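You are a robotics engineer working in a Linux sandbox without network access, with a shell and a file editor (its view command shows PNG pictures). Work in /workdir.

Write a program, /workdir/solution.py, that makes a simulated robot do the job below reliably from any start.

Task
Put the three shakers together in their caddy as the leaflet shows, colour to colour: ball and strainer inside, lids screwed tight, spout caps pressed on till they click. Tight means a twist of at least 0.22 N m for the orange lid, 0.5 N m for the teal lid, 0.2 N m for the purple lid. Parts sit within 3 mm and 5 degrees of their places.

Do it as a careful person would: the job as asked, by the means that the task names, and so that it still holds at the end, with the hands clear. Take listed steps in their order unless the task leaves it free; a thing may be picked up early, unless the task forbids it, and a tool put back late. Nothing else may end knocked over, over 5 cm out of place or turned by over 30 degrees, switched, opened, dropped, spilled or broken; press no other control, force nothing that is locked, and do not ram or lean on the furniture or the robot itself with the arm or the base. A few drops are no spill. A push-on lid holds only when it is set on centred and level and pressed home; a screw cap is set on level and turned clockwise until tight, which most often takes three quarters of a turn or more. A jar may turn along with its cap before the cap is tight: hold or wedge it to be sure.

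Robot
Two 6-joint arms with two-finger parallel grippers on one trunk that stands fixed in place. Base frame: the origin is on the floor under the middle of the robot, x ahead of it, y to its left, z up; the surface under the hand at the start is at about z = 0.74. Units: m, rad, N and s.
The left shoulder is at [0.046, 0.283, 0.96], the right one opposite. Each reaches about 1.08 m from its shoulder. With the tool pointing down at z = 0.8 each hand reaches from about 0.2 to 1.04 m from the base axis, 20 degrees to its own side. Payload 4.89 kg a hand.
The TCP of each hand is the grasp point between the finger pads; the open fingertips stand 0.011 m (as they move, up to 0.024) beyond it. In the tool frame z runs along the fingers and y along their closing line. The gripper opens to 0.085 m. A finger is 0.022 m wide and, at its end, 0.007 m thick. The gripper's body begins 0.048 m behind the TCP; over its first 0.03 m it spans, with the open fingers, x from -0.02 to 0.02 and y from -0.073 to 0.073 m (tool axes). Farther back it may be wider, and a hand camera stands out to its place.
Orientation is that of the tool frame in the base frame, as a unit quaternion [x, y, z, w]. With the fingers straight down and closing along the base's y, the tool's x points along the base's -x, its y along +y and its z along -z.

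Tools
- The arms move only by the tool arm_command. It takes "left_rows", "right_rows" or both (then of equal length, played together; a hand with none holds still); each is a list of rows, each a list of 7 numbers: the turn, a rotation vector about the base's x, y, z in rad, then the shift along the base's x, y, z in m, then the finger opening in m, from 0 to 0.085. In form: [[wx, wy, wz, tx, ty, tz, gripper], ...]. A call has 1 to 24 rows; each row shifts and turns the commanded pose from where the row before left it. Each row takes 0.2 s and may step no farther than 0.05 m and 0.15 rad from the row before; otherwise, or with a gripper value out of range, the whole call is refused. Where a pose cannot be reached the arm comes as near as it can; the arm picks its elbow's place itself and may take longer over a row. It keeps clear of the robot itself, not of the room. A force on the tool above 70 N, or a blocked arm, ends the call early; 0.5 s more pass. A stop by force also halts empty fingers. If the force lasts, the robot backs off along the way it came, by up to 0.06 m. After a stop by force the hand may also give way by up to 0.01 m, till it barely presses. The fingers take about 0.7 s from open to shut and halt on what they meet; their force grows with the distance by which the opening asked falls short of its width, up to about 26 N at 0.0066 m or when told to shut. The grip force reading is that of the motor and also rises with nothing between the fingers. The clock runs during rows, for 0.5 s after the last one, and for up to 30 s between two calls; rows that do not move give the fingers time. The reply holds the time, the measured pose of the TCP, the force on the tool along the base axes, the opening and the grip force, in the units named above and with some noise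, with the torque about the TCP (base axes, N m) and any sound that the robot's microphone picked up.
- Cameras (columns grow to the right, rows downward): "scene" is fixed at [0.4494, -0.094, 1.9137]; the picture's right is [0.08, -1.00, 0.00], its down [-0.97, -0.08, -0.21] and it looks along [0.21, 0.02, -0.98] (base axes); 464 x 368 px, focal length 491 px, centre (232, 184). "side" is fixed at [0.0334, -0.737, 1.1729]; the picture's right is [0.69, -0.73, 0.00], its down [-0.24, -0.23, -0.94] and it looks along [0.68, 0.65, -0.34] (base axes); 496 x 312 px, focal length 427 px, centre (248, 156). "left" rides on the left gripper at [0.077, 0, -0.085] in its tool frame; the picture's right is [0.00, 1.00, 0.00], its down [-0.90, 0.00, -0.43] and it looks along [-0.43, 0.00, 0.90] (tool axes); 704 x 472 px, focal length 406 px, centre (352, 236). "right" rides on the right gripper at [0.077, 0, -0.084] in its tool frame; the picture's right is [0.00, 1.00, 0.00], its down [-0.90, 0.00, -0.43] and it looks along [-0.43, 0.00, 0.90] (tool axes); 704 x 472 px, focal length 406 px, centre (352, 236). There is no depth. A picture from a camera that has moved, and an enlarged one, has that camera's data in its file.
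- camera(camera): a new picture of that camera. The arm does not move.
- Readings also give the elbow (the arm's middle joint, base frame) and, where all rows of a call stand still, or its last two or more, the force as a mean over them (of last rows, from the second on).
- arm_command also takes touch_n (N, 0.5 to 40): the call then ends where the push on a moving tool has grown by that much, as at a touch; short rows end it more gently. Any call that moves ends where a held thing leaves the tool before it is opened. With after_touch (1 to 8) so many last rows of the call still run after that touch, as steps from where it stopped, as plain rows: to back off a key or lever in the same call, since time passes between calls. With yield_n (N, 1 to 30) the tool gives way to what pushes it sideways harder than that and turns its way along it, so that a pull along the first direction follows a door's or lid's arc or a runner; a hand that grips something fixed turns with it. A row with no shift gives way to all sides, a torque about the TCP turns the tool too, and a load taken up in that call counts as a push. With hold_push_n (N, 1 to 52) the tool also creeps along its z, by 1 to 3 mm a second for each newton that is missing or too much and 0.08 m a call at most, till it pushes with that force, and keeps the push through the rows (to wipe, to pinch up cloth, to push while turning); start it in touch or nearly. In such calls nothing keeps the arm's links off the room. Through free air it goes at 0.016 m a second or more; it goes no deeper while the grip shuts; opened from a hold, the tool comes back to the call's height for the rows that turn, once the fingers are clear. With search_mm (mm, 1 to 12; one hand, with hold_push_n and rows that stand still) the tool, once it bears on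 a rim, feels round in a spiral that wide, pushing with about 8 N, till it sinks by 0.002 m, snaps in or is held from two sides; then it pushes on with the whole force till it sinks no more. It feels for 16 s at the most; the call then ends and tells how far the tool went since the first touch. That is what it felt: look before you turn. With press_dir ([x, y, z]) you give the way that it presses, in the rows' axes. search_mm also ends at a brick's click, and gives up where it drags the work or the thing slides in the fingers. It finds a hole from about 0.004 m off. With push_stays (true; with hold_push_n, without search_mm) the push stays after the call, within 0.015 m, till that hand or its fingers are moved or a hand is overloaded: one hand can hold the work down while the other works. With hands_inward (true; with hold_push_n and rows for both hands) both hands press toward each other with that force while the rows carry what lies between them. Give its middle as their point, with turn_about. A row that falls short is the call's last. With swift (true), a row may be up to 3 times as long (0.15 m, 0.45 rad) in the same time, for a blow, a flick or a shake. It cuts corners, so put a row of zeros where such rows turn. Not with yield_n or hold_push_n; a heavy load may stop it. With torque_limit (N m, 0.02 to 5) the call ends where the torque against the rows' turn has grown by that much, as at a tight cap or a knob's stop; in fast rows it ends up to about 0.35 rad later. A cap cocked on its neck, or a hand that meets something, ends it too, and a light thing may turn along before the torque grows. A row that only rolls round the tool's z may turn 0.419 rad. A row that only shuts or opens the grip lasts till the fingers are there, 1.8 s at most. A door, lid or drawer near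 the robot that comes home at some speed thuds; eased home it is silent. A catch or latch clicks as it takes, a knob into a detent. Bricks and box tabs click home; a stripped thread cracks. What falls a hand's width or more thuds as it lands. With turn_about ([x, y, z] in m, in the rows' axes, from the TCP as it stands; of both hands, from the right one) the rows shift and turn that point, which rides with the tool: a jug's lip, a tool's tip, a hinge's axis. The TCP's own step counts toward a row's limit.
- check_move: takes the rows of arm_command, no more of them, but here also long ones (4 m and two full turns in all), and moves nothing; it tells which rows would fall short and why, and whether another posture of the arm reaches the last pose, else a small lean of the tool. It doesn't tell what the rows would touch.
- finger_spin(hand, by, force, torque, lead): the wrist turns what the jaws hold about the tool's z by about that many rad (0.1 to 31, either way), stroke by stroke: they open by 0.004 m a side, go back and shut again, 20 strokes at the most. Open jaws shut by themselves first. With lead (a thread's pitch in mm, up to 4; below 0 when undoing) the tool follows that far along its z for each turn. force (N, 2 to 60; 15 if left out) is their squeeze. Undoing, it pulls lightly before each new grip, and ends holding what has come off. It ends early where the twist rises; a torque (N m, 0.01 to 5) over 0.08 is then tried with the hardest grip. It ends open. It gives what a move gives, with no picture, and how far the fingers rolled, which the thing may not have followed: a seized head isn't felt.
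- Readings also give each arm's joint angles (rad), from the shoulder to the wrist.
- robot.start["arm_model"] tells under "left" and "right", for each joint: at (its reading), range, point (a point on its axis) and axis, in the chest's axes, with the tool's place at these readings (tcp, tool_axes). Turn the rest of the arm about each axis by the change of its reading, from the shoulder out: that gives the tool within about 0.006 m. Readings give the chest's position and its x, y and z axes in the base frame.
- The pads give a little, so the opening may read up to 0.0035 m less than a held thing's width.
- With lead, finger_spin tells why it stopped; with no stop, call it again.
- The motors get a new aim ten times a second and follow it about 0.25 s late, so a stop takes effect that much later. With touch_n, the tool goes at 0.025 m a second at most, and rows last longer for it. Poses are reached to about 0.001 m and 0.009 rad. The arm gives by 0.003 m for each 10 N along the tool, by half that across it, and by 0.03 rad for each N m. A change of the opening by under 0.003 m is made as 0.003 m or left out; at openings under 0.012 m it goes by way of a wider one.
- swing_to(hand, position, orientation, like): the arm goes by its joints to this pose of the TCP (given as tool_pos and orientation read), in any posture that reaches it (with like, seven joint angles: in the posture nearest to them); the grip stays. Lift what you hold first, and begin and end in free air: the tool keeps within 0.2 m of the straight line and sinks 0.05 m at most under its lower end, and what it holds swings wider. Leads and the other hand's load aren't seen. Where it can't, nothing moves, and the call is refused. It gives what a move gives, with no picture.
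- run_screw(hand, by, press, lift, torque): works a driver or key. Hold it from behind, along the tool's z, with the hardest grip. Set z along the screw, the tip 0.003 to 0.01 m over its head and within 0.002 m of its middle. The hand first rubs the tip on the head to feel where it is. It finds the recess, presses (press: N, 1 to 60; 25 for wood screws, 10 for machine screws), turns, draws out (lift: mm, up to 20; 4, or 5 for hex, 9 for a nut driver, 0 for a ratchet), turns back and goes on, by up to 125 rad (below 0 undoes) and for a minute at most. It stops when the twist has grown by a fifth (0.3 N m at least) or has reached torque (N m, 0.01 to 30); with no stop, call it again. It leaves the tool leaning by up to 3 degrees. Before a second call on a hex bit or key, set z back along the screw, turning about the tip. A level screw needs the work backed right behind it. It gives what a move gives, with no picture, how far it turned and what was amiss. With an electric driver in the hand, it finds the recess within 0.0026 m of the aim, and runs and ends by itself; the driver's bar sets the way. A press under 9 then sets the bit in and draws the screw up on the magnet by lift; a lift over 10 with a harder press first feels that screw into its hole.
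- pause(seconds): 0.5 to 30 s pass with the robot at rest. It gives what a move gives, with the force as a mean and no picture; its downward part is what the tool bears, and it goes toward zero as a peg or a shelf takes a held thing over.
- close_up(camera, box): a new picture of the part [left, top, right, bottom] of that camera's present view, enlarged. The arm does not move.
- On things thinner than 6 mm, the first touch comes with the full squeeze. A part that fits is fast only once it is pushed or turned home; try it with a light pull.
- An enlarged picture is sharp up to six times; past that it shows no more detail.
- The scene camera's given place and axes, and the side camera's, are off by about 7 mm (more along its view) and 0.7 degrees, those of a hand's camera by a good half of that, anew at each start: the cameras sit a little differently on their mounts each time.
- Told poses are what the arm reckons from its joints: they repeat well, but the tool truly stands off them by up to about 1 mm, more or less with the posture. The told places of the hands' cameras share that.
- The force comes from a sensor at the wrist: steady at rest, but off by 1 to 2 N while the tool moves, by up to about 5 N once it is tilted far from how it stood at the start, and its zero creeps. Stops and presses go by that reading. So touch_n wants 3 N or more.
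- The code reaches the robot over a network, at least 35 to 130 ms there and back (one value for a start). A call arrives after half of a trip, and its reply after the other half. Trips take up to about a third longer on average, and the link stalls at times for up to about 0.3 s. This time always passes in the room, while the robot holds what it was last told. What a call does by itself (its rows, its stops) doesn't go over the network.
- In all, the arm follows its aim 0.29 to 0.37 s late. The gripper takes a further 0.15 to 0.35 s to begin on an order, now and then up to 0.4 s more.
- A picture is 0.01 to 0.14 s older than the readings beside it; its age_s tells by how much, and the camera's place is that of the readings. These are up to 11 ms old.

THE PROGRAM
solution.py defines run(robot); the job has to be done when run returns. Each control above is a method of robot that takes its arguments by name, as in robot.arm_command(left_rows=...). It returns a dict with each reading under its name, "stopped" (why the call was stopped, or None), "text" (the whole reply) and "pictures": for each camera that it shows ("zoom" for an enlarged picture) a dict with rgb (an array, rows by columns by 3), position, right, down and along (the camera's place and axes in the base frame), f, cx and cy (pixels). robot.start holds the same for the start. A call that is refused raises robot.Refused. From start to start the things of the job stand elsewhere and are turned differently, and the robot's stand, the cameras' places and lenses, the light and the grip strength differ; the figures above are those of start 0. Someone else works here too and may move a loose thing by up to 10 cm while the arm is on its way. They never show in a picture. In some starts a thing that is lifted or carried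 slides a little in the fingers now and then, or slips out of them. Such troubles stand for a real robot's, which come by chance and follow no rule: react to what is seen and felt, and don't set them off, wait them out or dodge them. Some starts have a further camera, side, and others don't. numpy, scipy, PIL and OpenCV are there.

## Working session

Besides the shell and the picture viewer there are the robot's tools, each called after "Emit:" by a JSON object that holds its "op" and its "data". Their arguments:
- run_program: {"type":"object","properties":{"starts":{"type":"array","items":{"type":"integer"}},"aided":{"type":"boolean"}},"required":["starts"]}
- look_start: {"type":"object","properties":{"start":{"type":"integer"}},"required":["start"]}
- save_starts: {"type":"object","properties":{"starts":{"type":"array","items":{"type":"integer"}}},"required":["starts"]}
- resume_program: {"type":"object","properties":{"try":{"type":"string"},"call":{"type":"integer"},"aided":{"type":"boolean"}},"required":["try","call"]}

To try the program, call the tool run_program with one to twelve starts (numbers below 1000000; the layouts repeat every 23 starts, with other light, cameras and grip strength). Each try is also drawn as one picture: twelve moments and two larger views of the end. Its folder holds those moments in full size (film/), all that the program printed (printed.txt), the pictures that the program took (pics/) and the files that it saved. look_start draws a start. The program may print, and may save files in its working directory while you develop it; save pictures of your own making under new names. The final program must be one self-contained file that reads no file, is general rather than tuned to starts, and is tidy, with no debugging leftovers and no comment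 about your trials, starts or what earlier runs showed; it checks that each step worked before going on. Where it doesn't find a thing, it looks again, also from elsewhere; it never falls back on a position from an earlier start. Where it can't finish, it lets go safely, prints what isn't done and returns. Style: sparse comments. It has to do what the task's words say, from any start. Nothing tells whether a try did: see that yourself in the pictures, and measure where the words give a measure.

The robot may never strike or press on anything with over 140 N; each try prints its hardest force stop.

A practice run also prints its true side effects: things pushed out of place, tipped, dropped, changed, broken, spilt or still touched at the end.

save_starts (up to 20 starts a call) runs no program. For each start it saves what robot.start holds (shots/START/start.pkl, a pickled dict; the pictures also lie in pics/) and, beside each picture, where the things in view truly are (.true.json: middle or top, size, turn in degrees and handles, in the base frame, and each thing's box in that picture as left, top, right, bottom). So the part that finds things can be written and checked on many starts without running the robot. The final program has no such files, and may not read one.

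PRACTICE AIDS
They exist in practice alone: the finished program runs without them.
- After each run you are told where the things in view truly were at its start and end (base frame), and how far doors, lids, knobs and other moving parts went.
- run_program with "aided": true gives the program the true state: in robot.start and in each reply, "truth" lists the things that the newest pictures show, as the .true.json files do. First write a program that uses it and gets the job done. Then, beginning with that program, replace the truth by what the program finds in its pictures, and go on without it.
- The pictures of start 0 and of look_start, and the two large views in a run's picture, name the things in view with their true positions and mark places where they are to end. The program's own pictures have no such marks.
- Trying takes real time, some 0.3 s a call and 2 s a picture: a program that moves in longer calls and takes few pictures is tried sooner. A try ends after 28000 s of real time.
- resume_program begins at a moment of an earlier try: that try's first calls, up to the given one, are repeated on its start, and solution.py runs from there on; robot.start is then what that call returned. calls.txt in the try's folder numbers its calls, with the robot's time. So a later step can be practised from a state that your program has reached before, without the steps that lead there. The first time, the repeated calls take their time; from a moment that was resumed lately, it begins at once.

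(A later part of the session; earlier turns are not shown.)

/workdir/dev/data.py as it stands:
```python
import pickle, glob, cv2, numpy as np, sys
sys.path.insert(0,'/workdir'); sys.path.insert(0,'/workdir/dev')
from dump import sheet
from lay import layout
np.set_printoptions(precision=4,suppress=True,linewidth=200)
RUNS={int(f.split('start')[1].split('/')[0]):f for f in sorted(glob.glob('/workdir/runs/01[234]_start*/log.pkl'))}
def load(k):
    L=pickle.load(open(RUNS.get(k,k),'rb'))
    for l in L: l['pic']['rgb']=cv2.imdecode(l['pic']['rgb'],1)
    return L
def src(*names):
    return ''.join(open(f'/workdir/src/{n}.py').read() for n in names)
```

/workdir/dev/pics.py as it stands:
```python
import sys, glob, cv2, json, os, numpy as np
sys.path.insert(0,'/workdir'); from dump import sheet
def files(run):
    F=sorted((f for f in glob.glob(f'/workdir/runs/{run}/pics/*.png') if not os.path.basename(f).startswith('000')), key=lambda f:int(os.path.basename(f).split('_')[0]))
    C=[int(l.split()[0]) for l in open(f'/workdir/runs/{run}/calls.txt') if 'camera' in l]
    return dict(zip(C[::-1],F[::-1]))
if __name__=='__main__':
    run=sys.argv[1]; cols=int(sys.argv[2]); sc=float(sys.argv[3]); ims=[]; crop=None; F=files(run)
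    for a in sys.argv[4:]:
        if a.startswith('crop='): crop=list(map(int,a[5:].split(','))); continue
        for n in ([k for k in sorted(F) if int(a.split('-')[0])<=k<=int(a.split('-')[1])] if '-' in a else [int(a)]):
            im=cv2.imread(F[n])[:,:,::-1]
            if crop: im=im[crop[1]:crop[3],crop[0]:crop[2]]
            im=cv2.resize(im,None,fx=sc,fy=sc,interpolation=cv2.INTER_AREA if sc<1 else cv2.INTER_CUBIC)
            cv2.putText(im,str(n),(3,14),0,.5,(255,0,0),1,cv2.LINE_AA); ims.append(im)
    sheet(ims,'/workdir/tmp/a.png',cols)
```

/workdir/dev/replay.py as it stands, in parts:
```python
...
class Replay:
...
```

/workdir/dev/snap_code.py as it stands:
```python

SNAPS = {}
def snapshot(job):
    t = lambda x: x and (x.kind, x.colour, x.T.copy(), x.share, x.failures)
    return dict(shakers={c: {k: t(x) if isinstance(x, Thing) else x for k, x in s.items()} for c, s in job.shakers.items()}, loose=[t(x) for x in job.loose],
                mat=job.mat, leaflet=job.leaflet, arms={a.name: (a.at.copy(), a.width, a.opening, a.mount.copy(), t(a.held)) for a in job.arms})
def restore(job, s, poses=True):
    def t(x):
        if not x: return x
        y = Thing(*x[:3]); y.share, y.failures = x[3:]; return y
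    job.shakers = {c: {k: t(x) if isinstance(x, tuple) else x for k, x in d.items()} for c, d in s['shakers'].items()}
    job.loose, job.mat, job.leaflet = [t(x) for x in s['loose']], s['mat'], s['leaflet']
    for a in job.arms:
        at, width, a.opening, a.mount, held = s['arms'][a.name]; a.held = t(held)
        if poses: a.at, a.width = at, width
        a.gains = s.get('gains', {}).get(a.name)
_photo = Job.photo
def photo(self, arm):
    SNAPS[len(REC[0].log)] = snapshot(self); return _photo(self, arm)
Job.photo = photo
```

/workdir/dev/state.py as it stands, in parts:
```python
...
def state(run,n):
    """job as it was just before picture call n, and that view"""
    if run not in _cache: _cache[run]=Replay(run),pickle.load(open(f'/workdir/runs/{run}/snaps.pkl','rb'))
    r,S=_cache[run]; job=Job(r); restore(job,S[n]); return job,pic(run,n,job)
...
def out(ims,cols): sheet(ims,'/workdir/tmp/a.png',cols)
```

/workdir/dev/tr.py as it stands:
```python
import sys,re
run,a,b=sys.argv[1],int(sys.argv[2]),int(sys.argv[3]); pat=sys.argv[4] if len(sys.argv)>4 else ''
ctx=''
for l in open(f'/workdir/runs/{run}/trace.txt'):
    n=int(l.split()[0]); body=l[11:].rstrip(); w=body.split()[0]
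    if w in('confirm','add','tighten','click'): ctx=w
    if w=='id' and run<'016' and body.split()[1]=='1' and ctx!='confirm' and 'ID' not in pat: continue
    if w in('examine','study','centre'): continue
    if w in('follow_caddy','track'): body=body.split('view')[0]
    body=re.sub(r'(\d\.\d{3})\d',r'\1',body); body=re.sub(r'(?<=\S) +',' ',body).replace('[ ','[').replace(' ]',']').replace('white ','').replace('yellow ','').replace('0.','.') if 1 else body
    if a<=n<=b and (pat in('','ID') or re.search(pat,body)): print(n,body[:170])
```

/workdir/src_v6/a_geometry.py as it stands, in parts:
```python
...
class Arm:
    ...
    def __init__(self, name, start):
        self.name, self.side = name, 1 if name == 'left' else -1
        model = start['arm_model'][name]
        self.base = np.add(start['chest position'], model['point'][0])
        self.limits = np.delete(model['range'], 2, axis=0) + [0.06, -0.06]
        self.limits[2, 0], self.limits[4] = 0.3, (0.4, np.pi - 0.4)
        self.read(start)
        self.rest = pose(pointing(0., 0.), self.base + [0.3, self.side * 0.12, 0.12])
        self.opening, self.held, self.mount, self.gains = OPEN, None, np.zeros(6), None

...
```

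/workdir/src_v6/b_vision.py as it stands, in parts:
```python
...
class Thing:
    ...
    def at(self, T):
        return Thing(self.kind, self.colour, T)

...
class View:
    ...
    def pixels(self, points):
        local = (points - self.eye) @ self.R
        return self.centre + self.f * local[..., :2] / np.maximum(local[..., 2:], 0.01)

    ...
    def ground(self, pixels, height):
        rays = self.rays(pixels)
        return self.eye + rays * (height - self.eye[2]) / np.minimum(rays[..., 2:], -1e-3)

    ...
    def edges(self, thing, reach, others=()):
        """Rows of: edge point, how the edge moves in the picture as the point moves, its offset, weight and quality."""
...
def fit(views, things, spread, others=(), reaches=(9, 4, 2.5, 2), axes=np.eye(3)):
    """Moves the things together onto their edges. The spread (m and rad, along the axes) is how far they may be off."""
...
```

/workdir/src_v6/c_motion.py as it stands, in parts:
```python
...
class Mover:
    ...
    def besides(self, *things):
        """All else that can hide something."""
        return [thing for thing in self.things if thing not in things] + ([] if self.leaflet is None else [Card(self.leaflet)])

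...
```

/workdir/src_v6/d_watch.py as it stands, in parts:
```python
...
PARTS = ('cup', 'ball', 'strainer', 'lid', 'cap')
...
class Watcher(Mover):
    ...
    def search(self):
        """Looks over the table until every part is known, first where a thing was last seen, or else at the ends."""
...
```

```bash
cd /workdir; export OMP_NUM_THREADS=1; cat runs/032_start70019/printed.txt | uniq -c | head -50; python dev/tr.py 032_start70019 0 260 | head -150
```

```text
      1 the left arm stopped in row 8 (left hand): the held thing left the tool; the commanded pose is now the measured one
      1 the left arm stopped in row 22 (left hand): the held thing left the tool; the commanded pose is now the measured one
      7 the fingers missed the teal cup
      1 the teal cup has moved
      8 the fingers missed the teal cup
      1 the teal cup has moved
     13 the fingers missed the teal cup
      1 orange shaker: done, lid tight at 0.62 N m
      1 teal shaker: not done: cup, ball, strainer, lid, twist, cap, click
      1 purple shaker: done, lid tight at 0.79 N m
      1 [sim 1690 s, calls 867, pictures 205, real 1702 s, cpu 270 s]
0  survey
0    locate_caddy right
3      -> view
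28    -> True
28    mat T[.597 -.125 .] z[. . 1.] y[-. 1. .] leaflet T[.782 -.146 .] z[. . 1.] y[-.06 1. .] mounts [.001 -.001 .002 -.004 .001 .000] [.001 .002 -.000 .000 -.005 -.001]
28    <orange well [.583 -.030 .769] tilt .0 sh .00>
28    <teal well [.583 -.125 .769] tilt .0 sh .00>
28    <purple well [.583 -.220 .769] tilt .0 sh .00>
28    <purple cap [.463 -.186 .752] tilt 3.4 sh .85>
28    <purple cup [.558 .162 .802] tilt .6 sh .79>
28    <ball [.661 -.215 .757] tilt .0 sh .87>
28    <strainer [.872 .157 .750] tilt .3 sh .90>
28    <orange lid [.607 -.638 .763] tilt .4 sh .86>
28    <teal lid [.670 -.409 .769] tilt .4 sh .84>
28    <ball [.767 -.561 .756] tilt .0 sh .82>
28    <orange cap [.528 -.389 .751] tilt 3.0 sh .89>
28    <teal cap [.480 -.437 .751] tilt 2.0 sh .87>
28    <purple lid [.487 -.309 .771] tilt .5 sh .86>
28    <orange cup [.517 .384 .795] tilt 1.0 sh .83>
28    <teal cup [.5 .060 .802] tilt .7 sh .76>
28    <strainer [.451 .135 .757] tilt 15.9 sh .95>
28    <strainer [.467 .303 .758] tilt .4 sh .92>
28  add cup [orange, teal, purple]
33    pick left <purple cup [.558 .162 .802] tilt .6 sh .79>
38        id 2 <purple cup [.559 .162 .802] tilt .2 sh .75> lead 84
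38        = <purple cup [.559 .162 .802] tilt .2 sh .75>
44      forget <purple cup [.559 .162 .802] tilt .0 sh .75>
45    aim left purple
47        -> <purple cup [.618 -.219 .870] tilt .5 sh .83>
47      track 
47        -> True
47      -> True
47    lower left purple
49         STOP stopped in row 14 (left hand): the force on the tool changed by as much as was asked; the commanded pose now l
49      -> True
51    confirm left purple cup
54      id 1 <purple cup [.582 -.220 .809] tilt .2 sh .85> lead 53
54      -> True
54    -> True
54  add cup [orange, teal]
54    pick left <teal cup [.5 .060 .802] tilt .7 sh .76>
58        id 2 <teal cup [.500 .061 .803] tilt .3 sh .75> lead 86
58        = <teal cup [.500 .061 .803] tilt .3 sh .75>
64      forget <teal cup [.500 .061 .803] tilt .0 sh .75>
65    aim left teal
66         STOP stopped in row 8 (left hand): the held thing left the tool; the commanded pose is now the measured one
66         HEARD : thud stopped in row 8 (left hand): the held thin
66      !!! the left arm stopped in row 8 (left hand): the held thing left the tool; the commanded pose is now the measured one
67  add cup [orange, teal]
67    confirm right orange cup
70      id 1 <orange cup [.584 -.029 .812] tilt 5.5 sh .05> lead -53
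72      id 2 <orange cup [.583 -.029 .811] tilt 18.5 sh .04> lead -93
74      id 3 <orange cup [.582 -.027 .813] tilt 11.2 sh .04> lead -152
74      -> False
74    confirm right teal cup
76      id 1 <teal cup [.583 -.124 .811] tilt 2.8 sh .08> lead -49
78      id 2 <teal cup [.585 -.124 .820] tilt 2.9 sh .08> lead -99
80      id 3 <teal cup [.583 -.126 .824] tilt 5.2 sh .09> lead -145
80      -> False
100    pick left <orange cup [.517 .384 .795] tilt 1.0 sh .83>
104        id 2 <orange cup [.517 .385 .794] tilt .2 sh .80> lead 91
104        = <orange cup [.517 .385 .794] tilt .2 sh .80>
110      forget <orange cup [.517 .385 .794] tilt .0 sh .80>
111    aim left orange
112         STOP stopped in row 22 (left hand): the held thing left the tool; the commanded pose is now the measured one
112      !!! the left arm stopped in row 22 (left hand): the held thing left the tool; the commanded pose is now the measured one
113  add cup [orange, teal]
113    confirm right orange cup
116      id 1 <orange cup [.584 -.028 .812] tilt 2.4 sh .06> lead -52
118      id 2 <orange cup [.583 -.029 .808] tilt 9.5 sh .05> lead -96
120      id 3 <orange cup [.585 -.032 .821] tilt 4.2 sh .09> lead -146
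120      -> False
120    confirm right teal cup
122      id 1 <teal cup [.583 -.123 .810] tilt 4.4 sh .06> lead -51
124      id 2 <teal cup [.583 -.123 .821] tilt 2.5 sh .09> lead -98
126      id 3 <teal cup [.584 -.125 .815] tilt 3.1 sh .05> lead -144
126      -> False
128    pick left <teal cup [.216 -.056 .766] tilt 89.1 sh .80>
134        id 2 <teal cup [.216 -.056 .765] tilt 89.5 sh .67> lead 53
134        = <teal cup [.216 -.056 .765] tilt 89.5 sh .67>
142      !!! the fingers missed the teal cup
142  add cup [orange, teal]
142    pick left <teal cup [.216 -.056 .765] tilt 89.8 sh .67>
147        id 2 <teal cup [.216 -.056 .765] tilt 89.4 sh .68> lead 55
147        = <teal cup [.216 -.056 .765] tilt 89.4 sh .68>
155      !!! the fingers missed the teal cup
155  add cup [orange, teal]
155    pick left <teal cup [.216 -.056 .765] tilt 89.8 sh .68>
160        id 2 <teal cup [.216 -.057 .765] tilt 89.5 sh .67> lead 52
160        = <teal cup [.216 -.057 .765] tilt 89.5 sh .67>
168      !!! the fingers missed the teal cup
168  add cup [orange, teal]
168    pick left <teal cup [.216 -.057 .765] tilt 89.8 sh .67>
173        id 2 <teal cup [.216 -.056 .765] tilt 89.4 sh .67> lead 53
173        = <teal cup [.216 -.056 .765] tilt 89.4 sh .67>
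181      !!! the fingers missed the teal cup
181  add cup [orange, teal]
181    pick left <orange cup [.686 -.013 .772] tilt 88.8 sh .75>
186        id 2 <orange cup [.686 -.012 .773] tilt 89.6 sh .82> lead 77
186        = <orange cup [.686 -.012 .773] tilt 89.6 sh .82>
192      forget <orange cup [.686 -.011 .773] tilt 89.5 sh .82>
193    set_down left
197         STOP stopped in row 9 (left hand): the force on the tool changed by as much as was asked; the commanded pose now li
199    -> True
199  add cup [orange, teal]
199    pick left <orange cup [.656 .154 .774] tilt 9.0 sh .00>
204        id 2 <orange cup [.659 .154 .774] tilt 88.7 sh .79> lead 74
204        = <orange cup [.659 .154 .774] tilt 88.7 sh .79>
210      forget <orange cup [.659 .154 .774] tilt 88.9 sh .79>
211    set_down left
214         STOP stopped in row 9 (left hand): the force on the tool changed by as much as was asked; the commanded pose now li
216    -> True
216  add cup [orange, teal]
216    pick left <orange cup [.655 .154 .800] tilt .0 sh .00>
221        id 2 <orange cup [.652 .156 .802] tilt .2 sh .77> lead 88
221        = <orange cup [.652 .156 .802] tilt .2 sh .77>
227      forget <orange cup [.652 .156 .802] tilt .0 sh .77>
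228    aim left orange
230        -> <orange cup [.619 -.029 .870] tilt .3 sh .77>
230      track 
230        -> True
230      -> True
230    lower left orange
232         STOP stopped in row 14 (left hand): the force on the tool changed by as much as was asked; the commanded pose now l
232      -> True
234    confirm left orange cup
237      id 1 <orange cup [.582 -.030 .809] tilt .2 sh .79> lead 47
237      -> True
237    -> True
237  add cup [teal]
237    pick left <teal cup [.216 -.057 .765] tilt 89.5 sh .67>
241        id 2 <teal cup [.216 -.057 .765] tilt 89.4 sh .67> lead 53
241        = <teal cup [.216 -.057 .765] tilt 89.4 sh .67>
249      !!! the fingers missed the teal cup
249  add cup [teal]
249    pick left <teal cup [.216 -.057 .765] tilt 89.6 sh .67>
254        id 2 <teal cup [.216 -.056 .765] tilt 89.4 sh .67> lead 54
254        = <teal cup [.216 -.056 .765] tilt 89.4 sh .67>
```

```bash
cd /workdir; export OMP_NUM_THREADS=1; cat > tmp/t30.py <<'E'
import sys; sys.path.insert(0,'/workdir/dev')
from state import *
r=Replay('032_start70019')
for n in range(134,143):
    name,a,rep=r.log[n]
    print(n,name,{k:(len(v) if isinstance(v,list) else v) for k,v in a.items()}, a.get('left_rows',[[0]])[-1][-1], rep['left_tool_pos'],rep['left_orientation'],rep['left_gripper_width'],rep['left_grip_force'],rep['left_contact_force'],rep['stopped'])
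    if n in(138,139,140): print(rep['text'][:500])
E
python tmp/t30.py; python dev/pics.py 032_start70019 2 0.8 129-141
```

```text
Traceback (most recent call last):
  File "/workdir/tmp/t30.py", line 6, in <module>
    print(n,name,{k:(len(v) if isinstance(v,list) else v) for k,v in a.items()}, a.get('left_rows',[[0]])[-1][-1], rep['left_tool_pos'],rep['left_orientation'],rep['left_gripper_width'],rep['left_grip_force'],rep['left_contact_force'],rep['stopped'])
                                                                                                                   ~~~^^^^^^^^^^^^^^^^^
KeyError: 'left_tool_pos'
```

View /workdir/tmp/a.png

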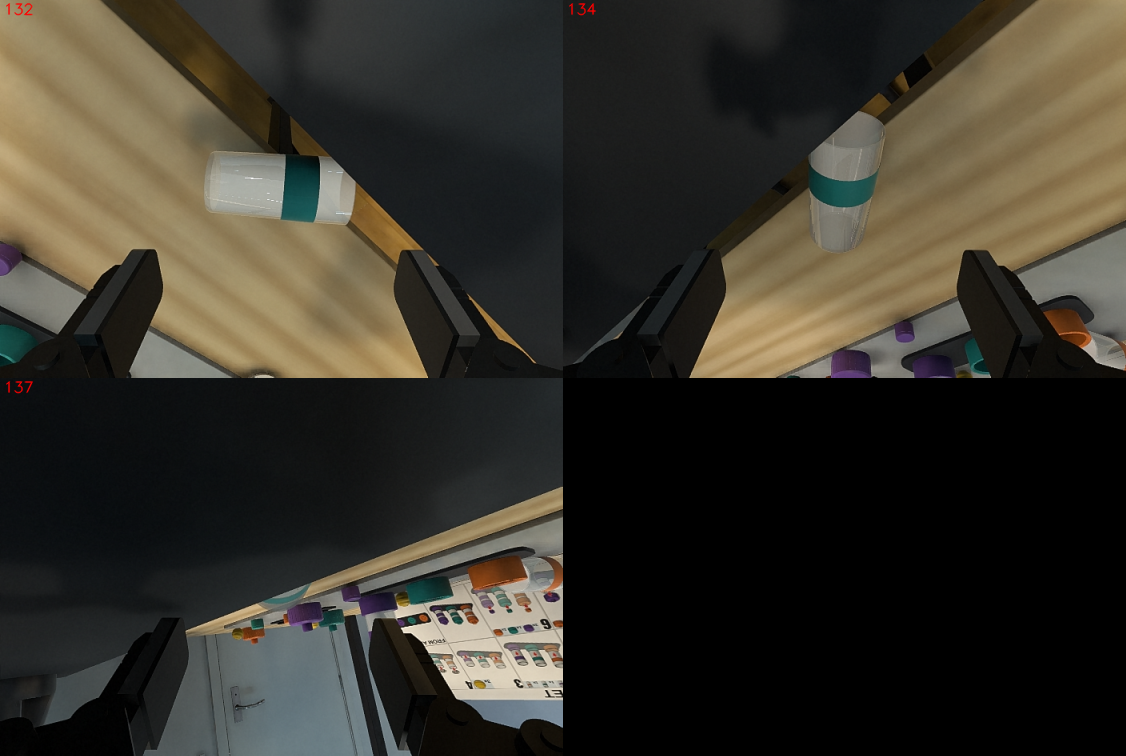

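```bash
cd /workdir; export OMP_NUM_THREADS=1; cat > tmp/t30.py <<'E'
import sys; sys.path.insert(0,'/workdir/dev')
from state import *
r=Replay('032_start70019')
for n in range(129,143):
    name,a,rep=r.log[n]
    if name=='camera': print(n,name); continue
    rows=np.array(a.get('left_rows',a.get('right_rows')))
    print(n,name,{k:(len(v) if isinstance(v,list) else v) for k,v in a.items()}, rows[:,3:6].sum(0), rows[-1,-1], rep['left_tool_pos'],rep['left_orientation'],rep['left_gripper_width'],rep['left_grip_force'],rep['left_contact_force'],rep['stopped'])
    if n in(136,138,139,140): print(rep['text'][:900])
print(r.start['chest position'])
E
python tmp/t30.py; ls runs/032_start70019 runs/032_start70019/film; cat shots/*/start.pkl >/dev/null; ls shots | head -30
```

```text
129 arm_command {'right_rows': 12} [-0.1696 -0.414   0.1043] 0.085 [0.3598, 0.5398, 1.0801] [0.001, 1.0, 0.0, -0.001] 0.0 29.8 [0.3, 0.3, -0.8] None
130 arm_command {'left_rows': 18} [-0.1747 -0.6273 -0.1614] 0.0 [0.1848, -0.0872, 0.9185] [-0.383, 0.924, 0.008, 0.022] 0.0 30.4 [0.7, 0.8, -0.6] None
131 arm_command {'left_rows': 1} [0. 0. 0.] 0.085 [0.1849, -0.0871, 0.9186] [-0.383, 0.924, 0.008, 0.022] 0.0852 0.1 [0.8, 0.3, -0.5] None
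132 camera
133 arm_command {'left_rows': 13} [-0.0215  0.0831 -0.0123] 0.085 [0.1639, -0.0041, 0.9063] [0.379, 0.916, -0.047, 0.119] 0.0852 0.0 [0.5, 0.1, -0.7] None
134 camera
135 arm_command {'left_rows': 1} [0. 0. 0.] 0.069 [0.1638, -0.0041, 0.9062] [0.379, 0.916, -0.047, 0.119] 0.0692 0.1 [0.5, 0.4, -0.7] None
136 arm_command {'left_rows': 9} [-0.0174  0.0172 -0.0904] 0.069 [0.1462, 0.0135, 0.8272] [0.416, 0.805, -0.105, 0.409] 0.0692 0.0 [-0.8, -0.4, -0.2] None
t: 291.0
left_tool_pos: [0.1462, 0.0135, 0.8272]
left_orientation: [0.416, 0.805, -0.105, 0.409]
left_contact_force: [-0.8, -0.4, -0.2]
left_moment: [0.02, -0.14, 0.06]
left_gripper_width: 0.0692
left_grip_force: 0.0
left_joint angles: [1.269, 0.66, 0.0, 2.676, 4.131, 1.976, 0.143]
left_elbow: [0.131, 0.169, 1.2959]
left hand out of reach, approached as far as the arm can: row 8 (row 8: the arm would meet the robot's body; short by 0.011 m and 0.0 rad)
right_tool_pos: [0.3599, -0.5396, 1.0795]
right_orientation: [-0.001, 1.0, 0.001, -0.005]
right_contact_force: [0.6, 0.0, 0.2]
right_moment: [-0.01, 0.09, 0.02]
right_gripper_width: 0.0852
right_grip_force: 0.1
right_joint angles: [-0.803, -0.476, 0.0, 2.087, 1.6, 1.578, -0.805]
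right_elbow: [-0.0709, -0.2751, 1.3381]
left joints allow a turn about the tool's z of: [0.0, -0.524]
chest position: [-0.0001, 0.0001, 0.9599]
chest axes: [[1.0, 
137 camera
138 arm_command {'left_rows': 3} [ 0.0088 -0.0079 -0.0214] 0.069 [0.1462, 0.0135, 0.8272] [0.416, 0.805, -0.105, 0.41] 0.0692 0.2 [-0.7, -0.6, 0.0] None
t: 293.1
left_tool_pos: [0.1462, 0.0135, 0.8272]
left_orientation: [0.416, 0.805, -0.105, 0.41]
left_contact_force: [-0.7, -0.6, 0.0]
left_moment: [0.06, -0.1, 0.06]
left_gripper_width: 0.0692
left_grip_force: 0.2
left_joint angles: [1.269, 0.658, 0.0, 2.676, 4.129, 1.976, 0.143]
left_elbow: [0.131, 0.169, 1.2959]
left hand out of reach, approached as far as the arm can: row 1 (row 1: the arm would meet the robot's body; short by 0.012 m and 0.0 rad)
right_tool_pos: [0.3599, -0.5395, 1.0795]
right_orientation: [-0.001, 1.0, 0.001, -0.005]
right_contact_force: [0.8, 0.2, 0.1]
right_moment: [-0.04, 0.12, 0.01]
right_gripper_width: 0.0852
right_grip_force: 0.1
right_joint angles: [-0.803, -0.476, 0.0, 2.087, 1.6, 1.578, -0.805]
right_elbow: [-0.0709, -0.2751, 1.3381]
left joints allow a turn about the tool's z of: [0.0, -0.524]
chest position: [-0.0001, 0.0002, 0.9599]
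chest axes: [[1.0, 0.
139 arm_command {'left_rows': 17, 'touch_n': 6} [ 0.0405 -0.0361 -0.0564] 0.069 [0.1462, 0.0135, 0.8272] [0.416, 0.805, -0.105, 0.41] 0.0692 0.1 [-0.3, -0.4, 0.0] None
t: 294.1
left_tool_pos: [0.1462, 0.0135, 0.8272]
left_orientation: [0.416, 0.805, -0.105, 0.41]
left_contact_force: [-0.3, -0.4, 0.0]
left_moment: [0.03, -0.07, 0.01]
left_gripper_width: 0.0692
left_grip_force: 0.1
left_joint angles: [1.269, 0.658, 0.0, 2.676, 4.129, 1.976, 0.143]
left_elbow: [0.131, 0.169, 1.2959]
left hand out of reach, approached as far as the arm can: row 1 (row 1: the arm would meet the robot's body; short by 0.005 m and 0.0 rad)
right_tool_pos: [0.3599, -0.5395, 1.0795]
right_orientation: [-0.001, 1.0, 0.001, -0.005]
right_contact_force: [1.0, 0.0, 0.1]
right_moment: [-0.01, 0.15, 0.01]
right_gripper_width: 0.0852
right_grip_force: 0.0
right_joint angles: [-0.803, -0.476, 0.0, 2.087, 1.6, 1.578, -0.805]
right_elbow: [-0.0709, -0.2751, 1.3381]
left joints allow a turn about the tool's z of: [0.0, -0.524]
chest position: [-0.0001, 0.0002, 0.9599]
chest axes: [[1.0, 0
140 arm_command {'left_rows': 1} [0. 0. 0.] 0.0 [0.1462, 0.0135, 0.8272] [0.416, 0.805, -0.105, 0.41] 0.0 33.8 [-0.6, -0.7, -0.1] None
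t: 296.0
left_tool_pos: [0.1462, 0.0135, 0.8272]
left_orientation: [0.416, 0.805, -0.105, 0.41]
left_contact_force: [-0.6, -0.7, -0.1]
left_mean force: [-0.64, -0.6, -0.2]
left_moment: [0.05, -0.11, 0.07]
left_gripper_width: 0.0
left_grip_force: 33.8
left_joint angles: [1.269, 0.658, 0.0, 2.676, 4.129, 1.976, 0.143]
left_elbow: [0.131, 0.169, 1.2959]
right_tool_pos: [0.3599, -0.5395, 1.0795]
right_orientation: [-0.001, 1.0, 0.001, -0.005]
right_contact_force: [0.8, 0.1, 0.4]
right_mean force: [0.79, 0.07, 0.18]
right_moment: [-0.01, 0.1, 0.01]
right_gripper_width: 0.0852
right_grip_force: 0.1
right_joint angles: [-0.803, -0.476, 0.0, 2.087, 1.6, 1.578, -0.805]
right_elbow: [-0.0709, -0.2751, 1.3381]
left joints allow a turn about the tool's z of: [3.142, -2.793]
chest position: [-0.0001, 0.0002, 0.9599]
chest axes: [[1.0, 0.0, 0.0], [0.0, 1.0, 0.0], [0.0, 0.0, 1.0]]
141 arm_command {'left_rows': 1} [0. 0. 0.] 0.069 [0.1462, 0.0135, 0.8272] [0.416, 0.805, -0.105, 0.41] 0.0696 0.0 [-0.5, -0.4, -0.3] None
142 arm_command {'left_rows': 5} [-0.0344  0.0306  0.0385] 0.069 [0.1121, 0.0444, 0.865] [0.416, 0.805, -0.105, 0.41] 0.0696 0.1 [-0.1, 0.1, 0.1] None
[-0.0001, 0.0002, 0.9599]
runs/032_start70019:
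calls.txt
film
film.png
log.pkl
pics
printed.txt
snaps.pkl
solution.py
trace.txt

runs/032_start70019/film:
00_0s.png
01_65s.png
02_108s.png
03_175s.png
04_256s.png
05_401s.png
06_562s.png
07_816s.png
08_954s.png
09_1186s.png
10_1385s.png
11_1690s.png
0
1
10
100
101
102
103
104
105
106
107
108
109
11
110
111
112
113
114
115
116
117
118
119
12
120
121
122
123
124
```

View /workdir/runs/032_start70019/film.png

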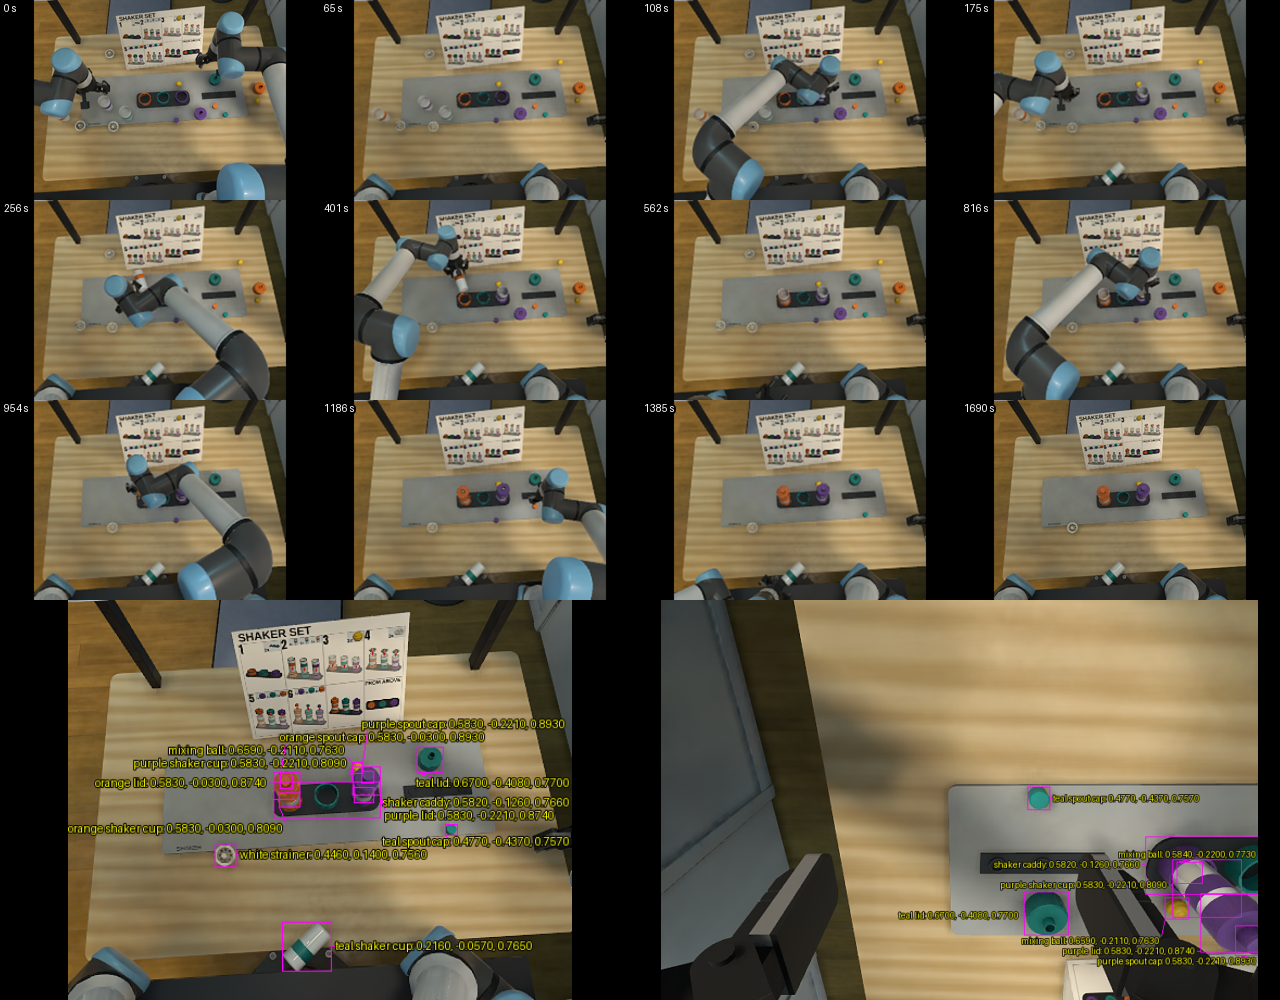

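```bash
cd /workdir; export OMP_NUM_THREADS=1; cat > tmp/t31.py <<'E'
import pickle,glob,re,collections
for f in sorted(glob.glob('/workdir/runs/0[23]*/log.pkl')):
    L=pickle.load(open(f,'rb')); c=collections.Counter(); first=None
    for n,(name,a,r) in enumerate(L):
        if isinstance(r,dict) and 'out of reach' in r.get('text',''):
            m=re.search(r'(\w+) hand out of reach.*?\((row \d+: )?(.*?);',r['text']); c[m.group(3)]+=1
            first=first or (n,m.group(1),r[m.group(1)+'_tool_pos'],r[m.group(1)+'_orientation'],re.search(r'short by.*',r['text']).group(0))
    if c: print(f.split('/')[-2],dict(c),first)
E
python tmp/t31.py
```

```text
023_start273 {"the arm would meet the robot's body": 1} (110, 'left', [0.3614, 0.0853, 0.7861], [0.323, 0.846, -0.058, 0.421], 'short by 0.004 m and 0.0 rad)')
027_start50007 {"the arm would meet the robot's body": 1} (126, 'right', [0.3621, -0.0394, 0.7756], [-0.275, 0.87, 0.12, 0.391], 'short by 0.005 m and 0.0 rad)')
027_start50023 {"the arm would meet the robot's body": 1} (600, 'right', [0.3392, -0.4802, 0.8691], [0.382, 0.915, -0.049, 0.116], 'short by 0.015 m and 0.0 rad)')
032_start50046 {"the arm would meet the robot's body": 1} (560, 'right', [0.3383, -0.4794, 0.8688], [0.379, 0.917, -0.049, 0.118], 'short by 0.015 m and 0.0 rad)')
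032_start70019 {"the arm would meet the robot's body": 86} (136, 'left', [0.1462, 0.0135, 0.8272], [0.416, 0.805, -0.105, 0.409], 'short by 0.011 m and 0.0 rad)')
032_start70022 {'the arm would meet the other arm': 10} (406, 'left', [0.4862, -0.2746, 0.8894], [-0.037, 0.883, 0.018, 0.467], 'short by 0.018 m and 0.0 rad)')
```

```bash
cd /workdir; export OMP_NUM_THREADS=1; python dev/tr.py 032_start70022 395 440 | head -40; cat > tmp/t30.py <<'E'
import sys; sys.path.insert(0,'/workdir/dev')
from state import *
import re
r=Replay(sys.argv[1])
for n in range(int(sys.argv[2]),int(sys.argv[3])):
    name,a,rep=r.log[n]
    if name=='camera': print(n,name); continue
    h='left' if 'left_rows' in a else 'right'
    rows=np.array(a[h+'_rows'])
    m=re.search('.*out of reach.*',rep['text'])
    print(n,{k:(len(v) if isinstance(v,list) else v) for k,v in a.items()}, rows[:,3:6].sum(0), rows[-1,-1], rep[h+'_tool_pos'],rep[h+'_orientation'],rep[h+'_gripper_width'],rep[h+'_contact_force'],rep['stopped'], m and m.group(0))
    if m and len(sys.argv)>4: print([ (k,rep[k]) for k in rep if 'joint' in k or 'elbow' in k or 'tool_pos' in k])
E
python tmp/t30.py 032_start70022 400 412 1; python dev/tr.py 032_start70025 0 900 'tighten|!!!|twist|hold_cup|run_down|STOP.*torque' | head -60
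```

```text
398        -> T[.596 -.266 .879] z[. . -1.] y[.28 -.96 .]
400    hold_cup left purple
405      track 
405        -> False
405      !!! the way to the purple cup is not free
406  locate_caddy right
411    -> view
411  tighten teal
411    run_down right teal
414        -> T[.595 -.169 .884] z[. . -1.] y[-. 1. .]
417        -> T[.596 -.170 .884] z[. . -1.] y[-.04 -1. .]
422        -> T[.596 -.170 .882] z[. . -1.] y[.44 -.9 .]
424        -> T[.596 -.170 .882] z[. . -1.] y[-.04 -1. .]
429        -> T[.596 -.171 .879] z[. . -1.] y[.44 -.9 .]
431        -> T[.596 -.171 .879] z[. . -1.] y[-.04 -1. .]
436        -> T[.596 -.170 .879] z[. . -1.] y[.44 -.9 .]
438        -> T[.596 -.170 .879] z[. . -1.] y[-.04 -1. .]
400 {'right_rows': 5} [0.0002 0.     0.06  ] 0.071 [0.5961, -0.2668, 0.9376] [0.001, 1.0, 0.0, -0.002] 0.0713 [-0.3, -0.2, -0.4] None None
401 {'left_rows': 1} [0. 0. 0.] 0.067 [0.3594, 0.5393, 1.0801] [0.001, 1.0, 0.0, 0.003] 0.0672 [-1.2, -0.8, -0.4] None None
402 {'right_rows': 10} [-0.2362 -0.2733  0.1425] 0.071 [0.3605, -0.5401, 1.0796] [0.001, 1.0, 0.0, -0.001] 0.0713 [0.5, 0.2, -0.3] None None
403 {'left_rows': 13} [ 0.3355 -0.4275 -0.0199] 0.067 [0.695, 0.113, 1.0602] [0.001, 0.944, 0.185, 0.274] 0.0672 [0.8, 0.9, -1.2] None None
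404 {'left_rows': 13} [-0.1794 -0.3847 -0.1918] 0.067 [0.5153, -0.2726, 0.8693] [-0.037, 0.883, 0.018, 0.467] 0.0672 [0.2, 1.2, -0.3] None None
405 camera
406 {'left_rows': 6} [-0.0741 -0.006   0.0507] 0.067 [0.4862, -0.2746, 0.8894] [-0.037, 0.883, 0.018, 0.467] 0.0672 [0.5, 1.1, -0.8] None left hand out of reach, approached as far as the arm can: row 3 (row 3: the arm would meet the other arm; short by 0.018 m and 0.0 rad)
[('left_tool_pos', [0.4862, -0.2746, 0.8894]), ('left_joint angles', [1.08, 0.922, 0.0, 1.312, 2.763, 2.431, 0.918]), ('left_elbow', [0.2131, 0.118, 1.217]), ('right_tool_pos', [0.3604, -0.5399, 1.0797]), ('right_joint angles', [-0.805, -0.48, 0.0, 2.089, 1.606, 1.573, -0.803]), ('right_elbow', [-0.0707, -0.2742, 1.3369]), ("left joints allow a turn about the tool's z of", [3.84, -2.094])]
407 {'left_rows': 13} [0.1984 0.4352 0.1556] 0.067 [0.684, 0.1608, 1.0447] [0.005, 0.951, 0.197, 0.238] 0.0672 [0.9, 0.6, -0.7] None None
408 {'left_rows': 13} [-0.3247  0.3794  0.0351] 0.067 [0.3605, 0.5394, 1.0796] [-0.002, 1.0, 0.0, 0.001] 0.0672 [-0.8, -0.4, -0.3] None None
409 {'right_rows': 10} [ 0.0935  0.3711 -0.0001] 0.071 [0.4536, -0.1691, 1.08] [-0.002, 0.999, 0.0, 0.041] 0.0713 [0.1, -0.1, 0.2] None None
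410 {'right_rows': 1} [0. 0. 0.] 0.085 [0.4537, -0.1691, 1.08] [-0.002, 0.999, 0.0, 0.041] 0.0853 [-0.3, 0.0, 0.1] None None
411 camera
275  tighten orange
275    run_down right orange
281    hold_cup left orange
285      !!! the way to the orange cup is not free
290  tighten teal
290    run_down right teal
310    hold_cup left teal
318    twist right teal
361  tighten orange
361    hold_cup left orange
369    twist right orange
708  tighten purple
708    run_down right purple
728    hold_cup left purple
738    twist right purple
811      !!! the fingers missed the orange cap
```

```bash
cd /workdir; export OMP_NUM_THREADS=1; cat tmp/t22.py; python dev/tr.py 032_start70022 400 2000 'track|->.*(False|True)|!!!|hold_cup' | head -40; python dev/tr.py 032_start70025 280 300; python dev/tr.py 032_start70025 361 710 | head -60
```

```text
import sys; sys.path.insert(0,'/workdir/dev')
from state import *
run='031_start50046'
job,v=state(run,531); lid=job.shakers['teal']['lid']; print(lid.p, v.eye, [job.shakers[c]['lid'].p for c in COLOURS])
a=draw(v,[lid]) if False else None
ims=[]
def show(t):
    im=v.image.clip(0,255).astype(np.uint8).copy(); big=cv2.resize(im,None,fx=3,fy=3,interpolation=cv2.INTER_CUBIC)
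    rows=v.edges(t,2,job.besides(lid))
    for r in rows:
        p=(v.pixels(r[:3])+0.5)*3; cv2.circle(big,tuple(p.astype(int).tolist()),2,(0,255,0) if r[8]>.5 and abs(r[6])<1 else (255,0,0),-1)
    c=(v.pixels(t.p)*3).astype(int); ims.append(big[max(c[1]-270,0):c[1]+330,c[0]-300:c[0]+300])
show(lid)
for reaches in ((9,4,2.5,2),(4,2.5,2)):
    t=lid.at(lid.T); print(reaches,fit([v],[t],(0.002, 0.002, 0.004, 0.02, 0.02, 0.02), job.besides(lid),reaches),t.p)
    if reaches[0]==9: show(t)
out(ims,2)
400    hold_cup left purple
405      track 
405        -> False
405      !!! the way to the purple cup is not free
445    hold_cup left teal
448      track 
448        -> True
483    hold_cup left purple
486      track 
486        -> False
486      !!! the way to the purple cup is not free
492    hold_cup left purple
496      track 
496        -> False
496      !!! the way to the purple cup is not free
501    hold_cup left purple
505      track 
505        -> False
505      !!! the way to the purple cup is not free
523      track 
523        -> True
523      -> True
525      -> True
534      -> True
534    -> True
549      track 
549        -> True
549      -> True
551      -> True
561      -> True
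561    -> True
561    hold_cup left purple
565      track 
565        -> False
565      !!! the way to the purple cup is not free
570    hold_cup left purple
574      track 
574        -> False
574      !!! the way to the purple cup is not free
579    hold_cup left purple
281    hold_cup left orange
285      track 
285        -> False
285      !!! the way to the orange cup is not free
286  locate_caddy right
290    -> view
290  tighten teal
290    run_down right teal
293        -> T[.595 -.171 .884] z[. . -1.] y[. 1. .]
296        -> T[.595 -.171 .884] z[. . -1.] y[-.04 -1. .]
361  tighten orange
361    hold_cup left orange
364      track 
364        -> True
368      -> T[.598 -.075 .881] z[. . -1.] y[-. 1. .]
369    twist right orange
371        -> T[.595 -.076 .884] z[. . -1.] y[-.43 .9 .]
401        -> T[.595 -.076 .884] z[. . -1.] y[-.43 .9 .]
431        -> T[.595 -.076 .883] z[. . -1.] y[-.44 .9 .]
462        -> T[.595 -.076 .882] z[. . -1.] y[-.43 .9 .]
493        -> T[.595 -.076 .882] z[. . -1.] y[-.43 .9 .]
524        -> T[.595 -.076 .881] z[. . -1.] y[-.44 .9 .]
555        -> T[.595 -.076 .881] z[. . -1.] y[-.44 .9 .]
586        -> T[.594 -.076 .880] z[. . -1.] y[-.43 .9 .]
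617        -> T[.595 -.076 .88] z[. . -1.] y[-.44 .9 .]
648        -> T[.595 -.076 .879] z[. . -1.] y[-.44 .9 .]
681        -> T[.595 -.076 .878] z[. . -1.] y[-.44 .9 .]
701      -> .820
708  tighten purple
708    run_down right purple
```

```bash
cd /workdir; export OMP_NUM_THREADS=1; python dev/tr.py 032_start70025 274 282;  python tmp/t30.py 032_start70025 275 285; cat > tmp/t32.py <<'E'
import sys; sys.path.insert(0,'/workdir/dev')
from state import *
ims=[]
def show(job,v,group,others,s=2):
    im=v.image.clip(0,255).astype(np.uint8).copy(); big=cv2.resize(im,None,fx=s,fy=s,interpolation=cv2.INTER_CUBIC)
    for t in group:
      rows=v.edges(t,2,[*others,*group])
      for r in rows:
        p=(v.pixels(r[:3])+0.5)*s; cv2.circle(big,tuple(p.astype(int).tolist()),2,(0,255,0) if r[8]>.5 and abs(r[6])<1 else (255,0,0),-1)
    ims.append(big[0:760,350:1050])
for run,n,colour in (('032_start70022',405,'purple'),('032_start70025',285,'orange')):
    job,v=state(run,n); shaker=job.shakers[colour]
    group = [shaker[kind] for kind in PARTS if kind in shaker and kind != 'ball']
    print([ (str(t),t.p) for t in group], shaker['well'].p)
    trial=[t.at(t.T) for t in group]
    share = fit([v], trial, (0.004, 0.004, 1e-4, 1e-4, 1e-4, 0.02), job.besides(*group))
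    print(share,[t.p for t in trial])
    show(job,v,trial,job.besides(*group))
out(ims,2)
E
python tmp/t32.py
```

```text
275      id 1 <orange lid [.595 -.075 .880] tilt .3 sh .67> lead 23
275      -> True
275    -> True
275  tighten orange
275    run_down right orange
278        -> T[.598 -.074 .879] z[. . -1.] y[. 1. .]
281    hold_cup left orange
275 camera
276 {'right_rows': 1} [0. 0. 0.] 0.071 [0.5117, -0.075, 0.9406] [0.001, 0.925, -0.002, 0.379] 0.0708 [2.2, -0.3, -0.4] None None
277 {'right_rows': 9} [ 0.0837 -0.0002  0.    ] 0.071 [0.5952, -0.0751, 0.9398] [0.0, 1.0, 0.003, -0.001] 0.0708 [0.5, 0.7, 0.2] None None
278 camera
279 {'right_rows': 14, 'touch_n': 6} [ 0.0036  0.0011 -0.0603] 0.071 [0.5995, -0.074, 0.8809] [0.0, 1.0, -0.003, 0.0] 0.0708 [0.6, 0.2, 0.8] None None
280 {'right_rows': 1} [0. 0. 0.] 0.071 [0.5995, -0.074, 0.8808] [0.0, 1.0, -0.003, 0.0] 0.0708 [0.6, 0.1, 0.7] None None
281 {'right_rows': 5} [0.     0.0004 0.06  ] 0.071 [0.5994, -0.0739, 0.9408] [0.0, 1.0, -0.003, 0.0] 0.0708 [-0.1, 0.0, -0.2] None None
282 {'left_rows': 1} [0. 0. 0.] 0.067 [0.36, 0.5398, 1.0799] [0.0, 1.0, 0.002, 0.002] 0.0672 [0.1, 0.3, -0.2] None None
283 {'right_rows': 14} [-0.2394 -0.466   0.1393] 0.071 [0.3601, -0.5391, 1.0799] [0.0, 1.0, 0.002, 0.0] 0.0708 [0.0, 0.6, 0.5] None None
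284 {'left_rows': 20} [ 0.1589 -0.5996 -0.2107] 0.067 [0.5182, -0.0602, 0.8691] [0.076, 0.881, -0.043, 0.466] 0.0672 [0.4, -2.5, -0.3] None None
[('purple cup', array([ 0.5965, -0.2663,  0.8086])), ('white strainer', array([ 0.5955, -0.2655,  0.8666])), ('purple lid', array([ 0.5965, -0.2663,  0.8756]))] [ 0.5949 -0.2638  0.7686]
0.48274961597034133 [array([ 0.6003, -0.2649,  0.808 ]), array([ 0.5993, -0.2642,  0.866 ]), array([ 0.6003, -0.2649,  0.875 ])]
[('orange cup', array([ 0.5988, -0.074 ,  0.8094])), ('white strainer', array([ 0.5947, -0.075 ,  0.8674])), ('orange lid', array([ 0.5988, -0.074 ,  0.8755]))] [ 0.5965 -0.0756  0.7694]
0.3368117175588046 [array([ 0.5954, -0.0755,  0.8093]), array([ 0.5914, -0.0765,  0.8673]), array([ 0.5954, -0.0755,  0.8754])]
```

View /workdir/tmp/a.png

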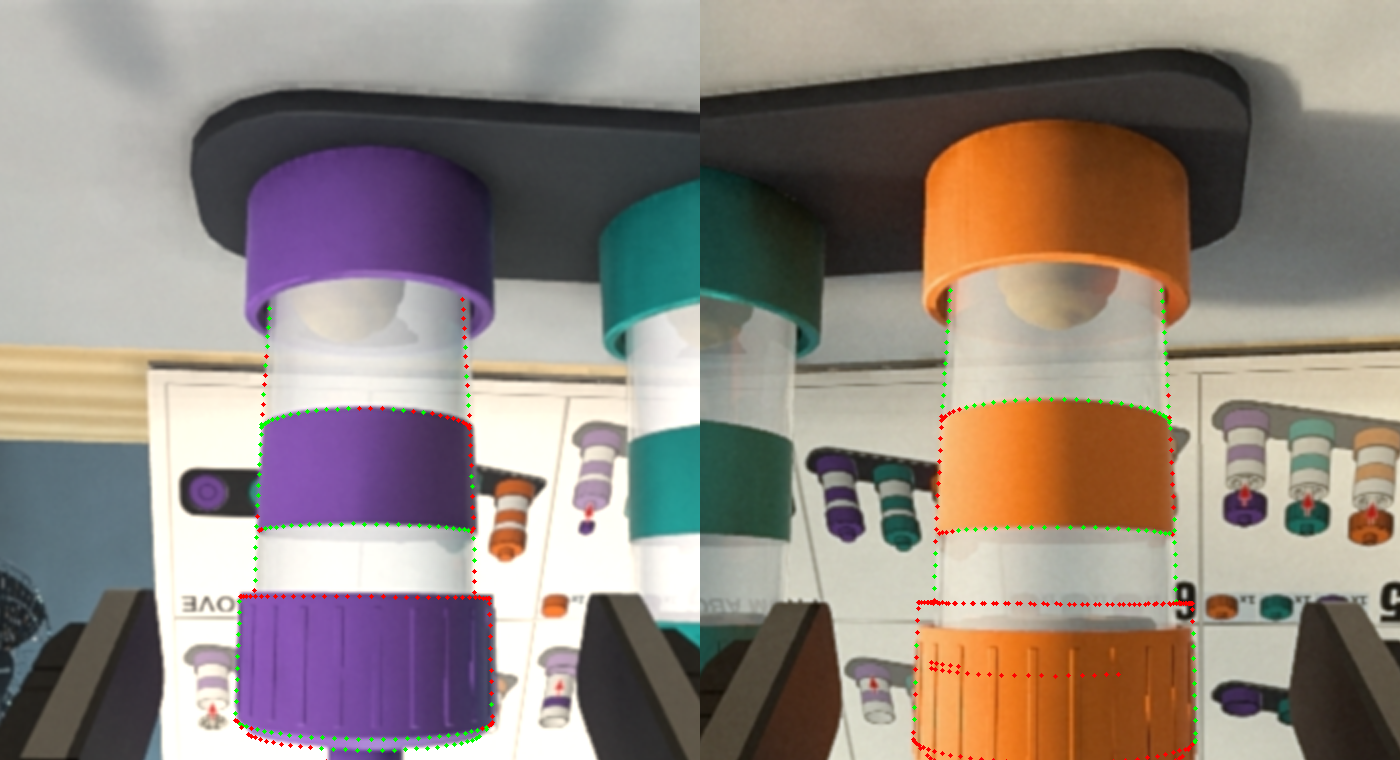

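```bash
cd /workdir; export OMP_NUM_THREADS=1; cat > tmp/t33.py <<'E'
import sys; sys.path.insert(0,'/workdir/dev')
from state import *
run='032_start70019'
for n,px in ((132,[(232,0),(330,160),(536,365)]),(134,[(985-563,0),(850-563,115),(710-563,245)]),(137,[(562,487-378),(270,600-378),(190,635-378)])):
    job,v=state(run,n)
    for z in (0.79,0.797,0.805):
        print(n,z,v.eye,[v.ground(np.array(p)/0.8,z)[:2] for p in px])
print(job.robot.start['arm_model']['left'])
ims=[]
def show(job,v,group,others,s=2):
    im=v.image.clip(0,255).astype(np.uint8).copy(); big=cv2.resize(im,None,fx=s,fy=s,interpolation=cv2.INTER_CUBIC)
    for t in group:
      rows=v.edges(t,2,[*others,*group])
      for r in rows:
        p=(v.pixels(r[:3])+0.5)*s; cv2.circle(big,tuple(p.astype(int).tolist()),2,(0,255,0) if r[8]>.5 and abs(r[6])<1 else (255,0,0),-1)
    ims.append(big[250:850,400:1000])
job,v=state('032_start70025',278); lid=job.shakers['orange']['lid']; print(lid.p)
show(job,v,[lid],job.besides(lid))
t=lid.at(lid.T); print(fit([v],[t],(0.002, 0.002, 0.004, 0.02, 0.02, 0.02), job.besides(lid)),t.p,t.axis)
show(job,v,[t],job.besides(lid))
out(ims,2)
E
python tmp/t33.py
```

```text
132 0.79 [ 0.1278 -0.142   0.9966] [array([ 0.1428, -0.1658]), array([ 0.1676, -0.0553]), array([0.1684, 0.2659])]
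132 0.797 [ 0.1278 -0.142   0.9966] [array([ 0.1423, -0.165 ]), array([ 0.1662, -0.0582]), array([0.167 , 0.2521])]
132 0.805 [ 0.1278 -0.142   0.9966] [array([ 0.1417, -0.1641]), array([ 0.1647, -0.0616]), array([0.1654, 0.2363])]
134 0.79 [0.0983 0.0644 0.9659] [array([0.169 , 0.0896]), array([0.1666, 0.0019]), array([ 0.1693, -0.1642])]
134 0.797 [0.0983 0.0644 0.9659] [array([0.1661, 0.0886]), array([0.1639, 0.0044]), array([ 0.1665, -0.1551])]
134 0.805 [0.0983 0.0644 0.9659] [array([0.1629, 0.0874]), array([0.1608, 0.0072]), array([ 0.1633, -0.1447])]
137 0.79 [0.0766 0.1016 0.8223] [array([0.2003, 0.0927]), array([ 0.2024, -0.0513]), array([ 0.2192, -0.2019])]
137 0.797 [0.0766 0.1016 0.8223] [array([0.1735, 0.0947]), array([ 0.1751, -0.0181]), array([ 0.1882, -0.136 ])]
137 0.805 [0.0766 0.1016 0.8223] [array([0.1428, 0.0969]), array([0.1439, 0.0198]), array([ 0.1528, -0.0607])]
{'at': [0.25028, 0.12462, 0.0, 1.74777, 1.87379, 1.56975, 0.25098], 'range': [[-2.96706, 2.96706], [-1.65806, 1.95477], [0.0, 0.0], [0.03491, 2.86234], [-1.15192, 4.76475], [-2.96706, 2.96706], [-3.05433, 3.05433]], 'point': [[0.06, 0.42, 0.0], [0.0258, 0.2863, 0.0], [0.0258, 0.2863, 0.0], [0.1094, 0.4001, 0.4217], [0.4721, 0.3074, 0.3053], [0.4406, 0.1844, 0.3053], [0.5376, 0.1595, 0.2054]], 'axis': [[0.0, 0.0, -1.0], [0.2477, 0.9688, 0.0], [0.0, 0.0, 0.0], [0.2477, 0.9688, 0.0], [-0.2477, -0.9688, 0.0], [0.9688, -0.2477, 0.0014], [-0.0011, 0.0013, 1.0]], 'slides': [False, False, False, False, False, False, False], 'tcp': [0.5378, 0.1593, 0.0634], 'tool_axes': [[-1.0, -0.0007, -0.0011], [-0.0007, 1.0, -0.0013], [0.0011, -0.0013, -1.0]]}
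[ 0.5954 -0.0752  0.8806]
0.5346841423925808 [ 0.5988 -0.074   0.8755] [0.001  0.0364 0.9993]
```

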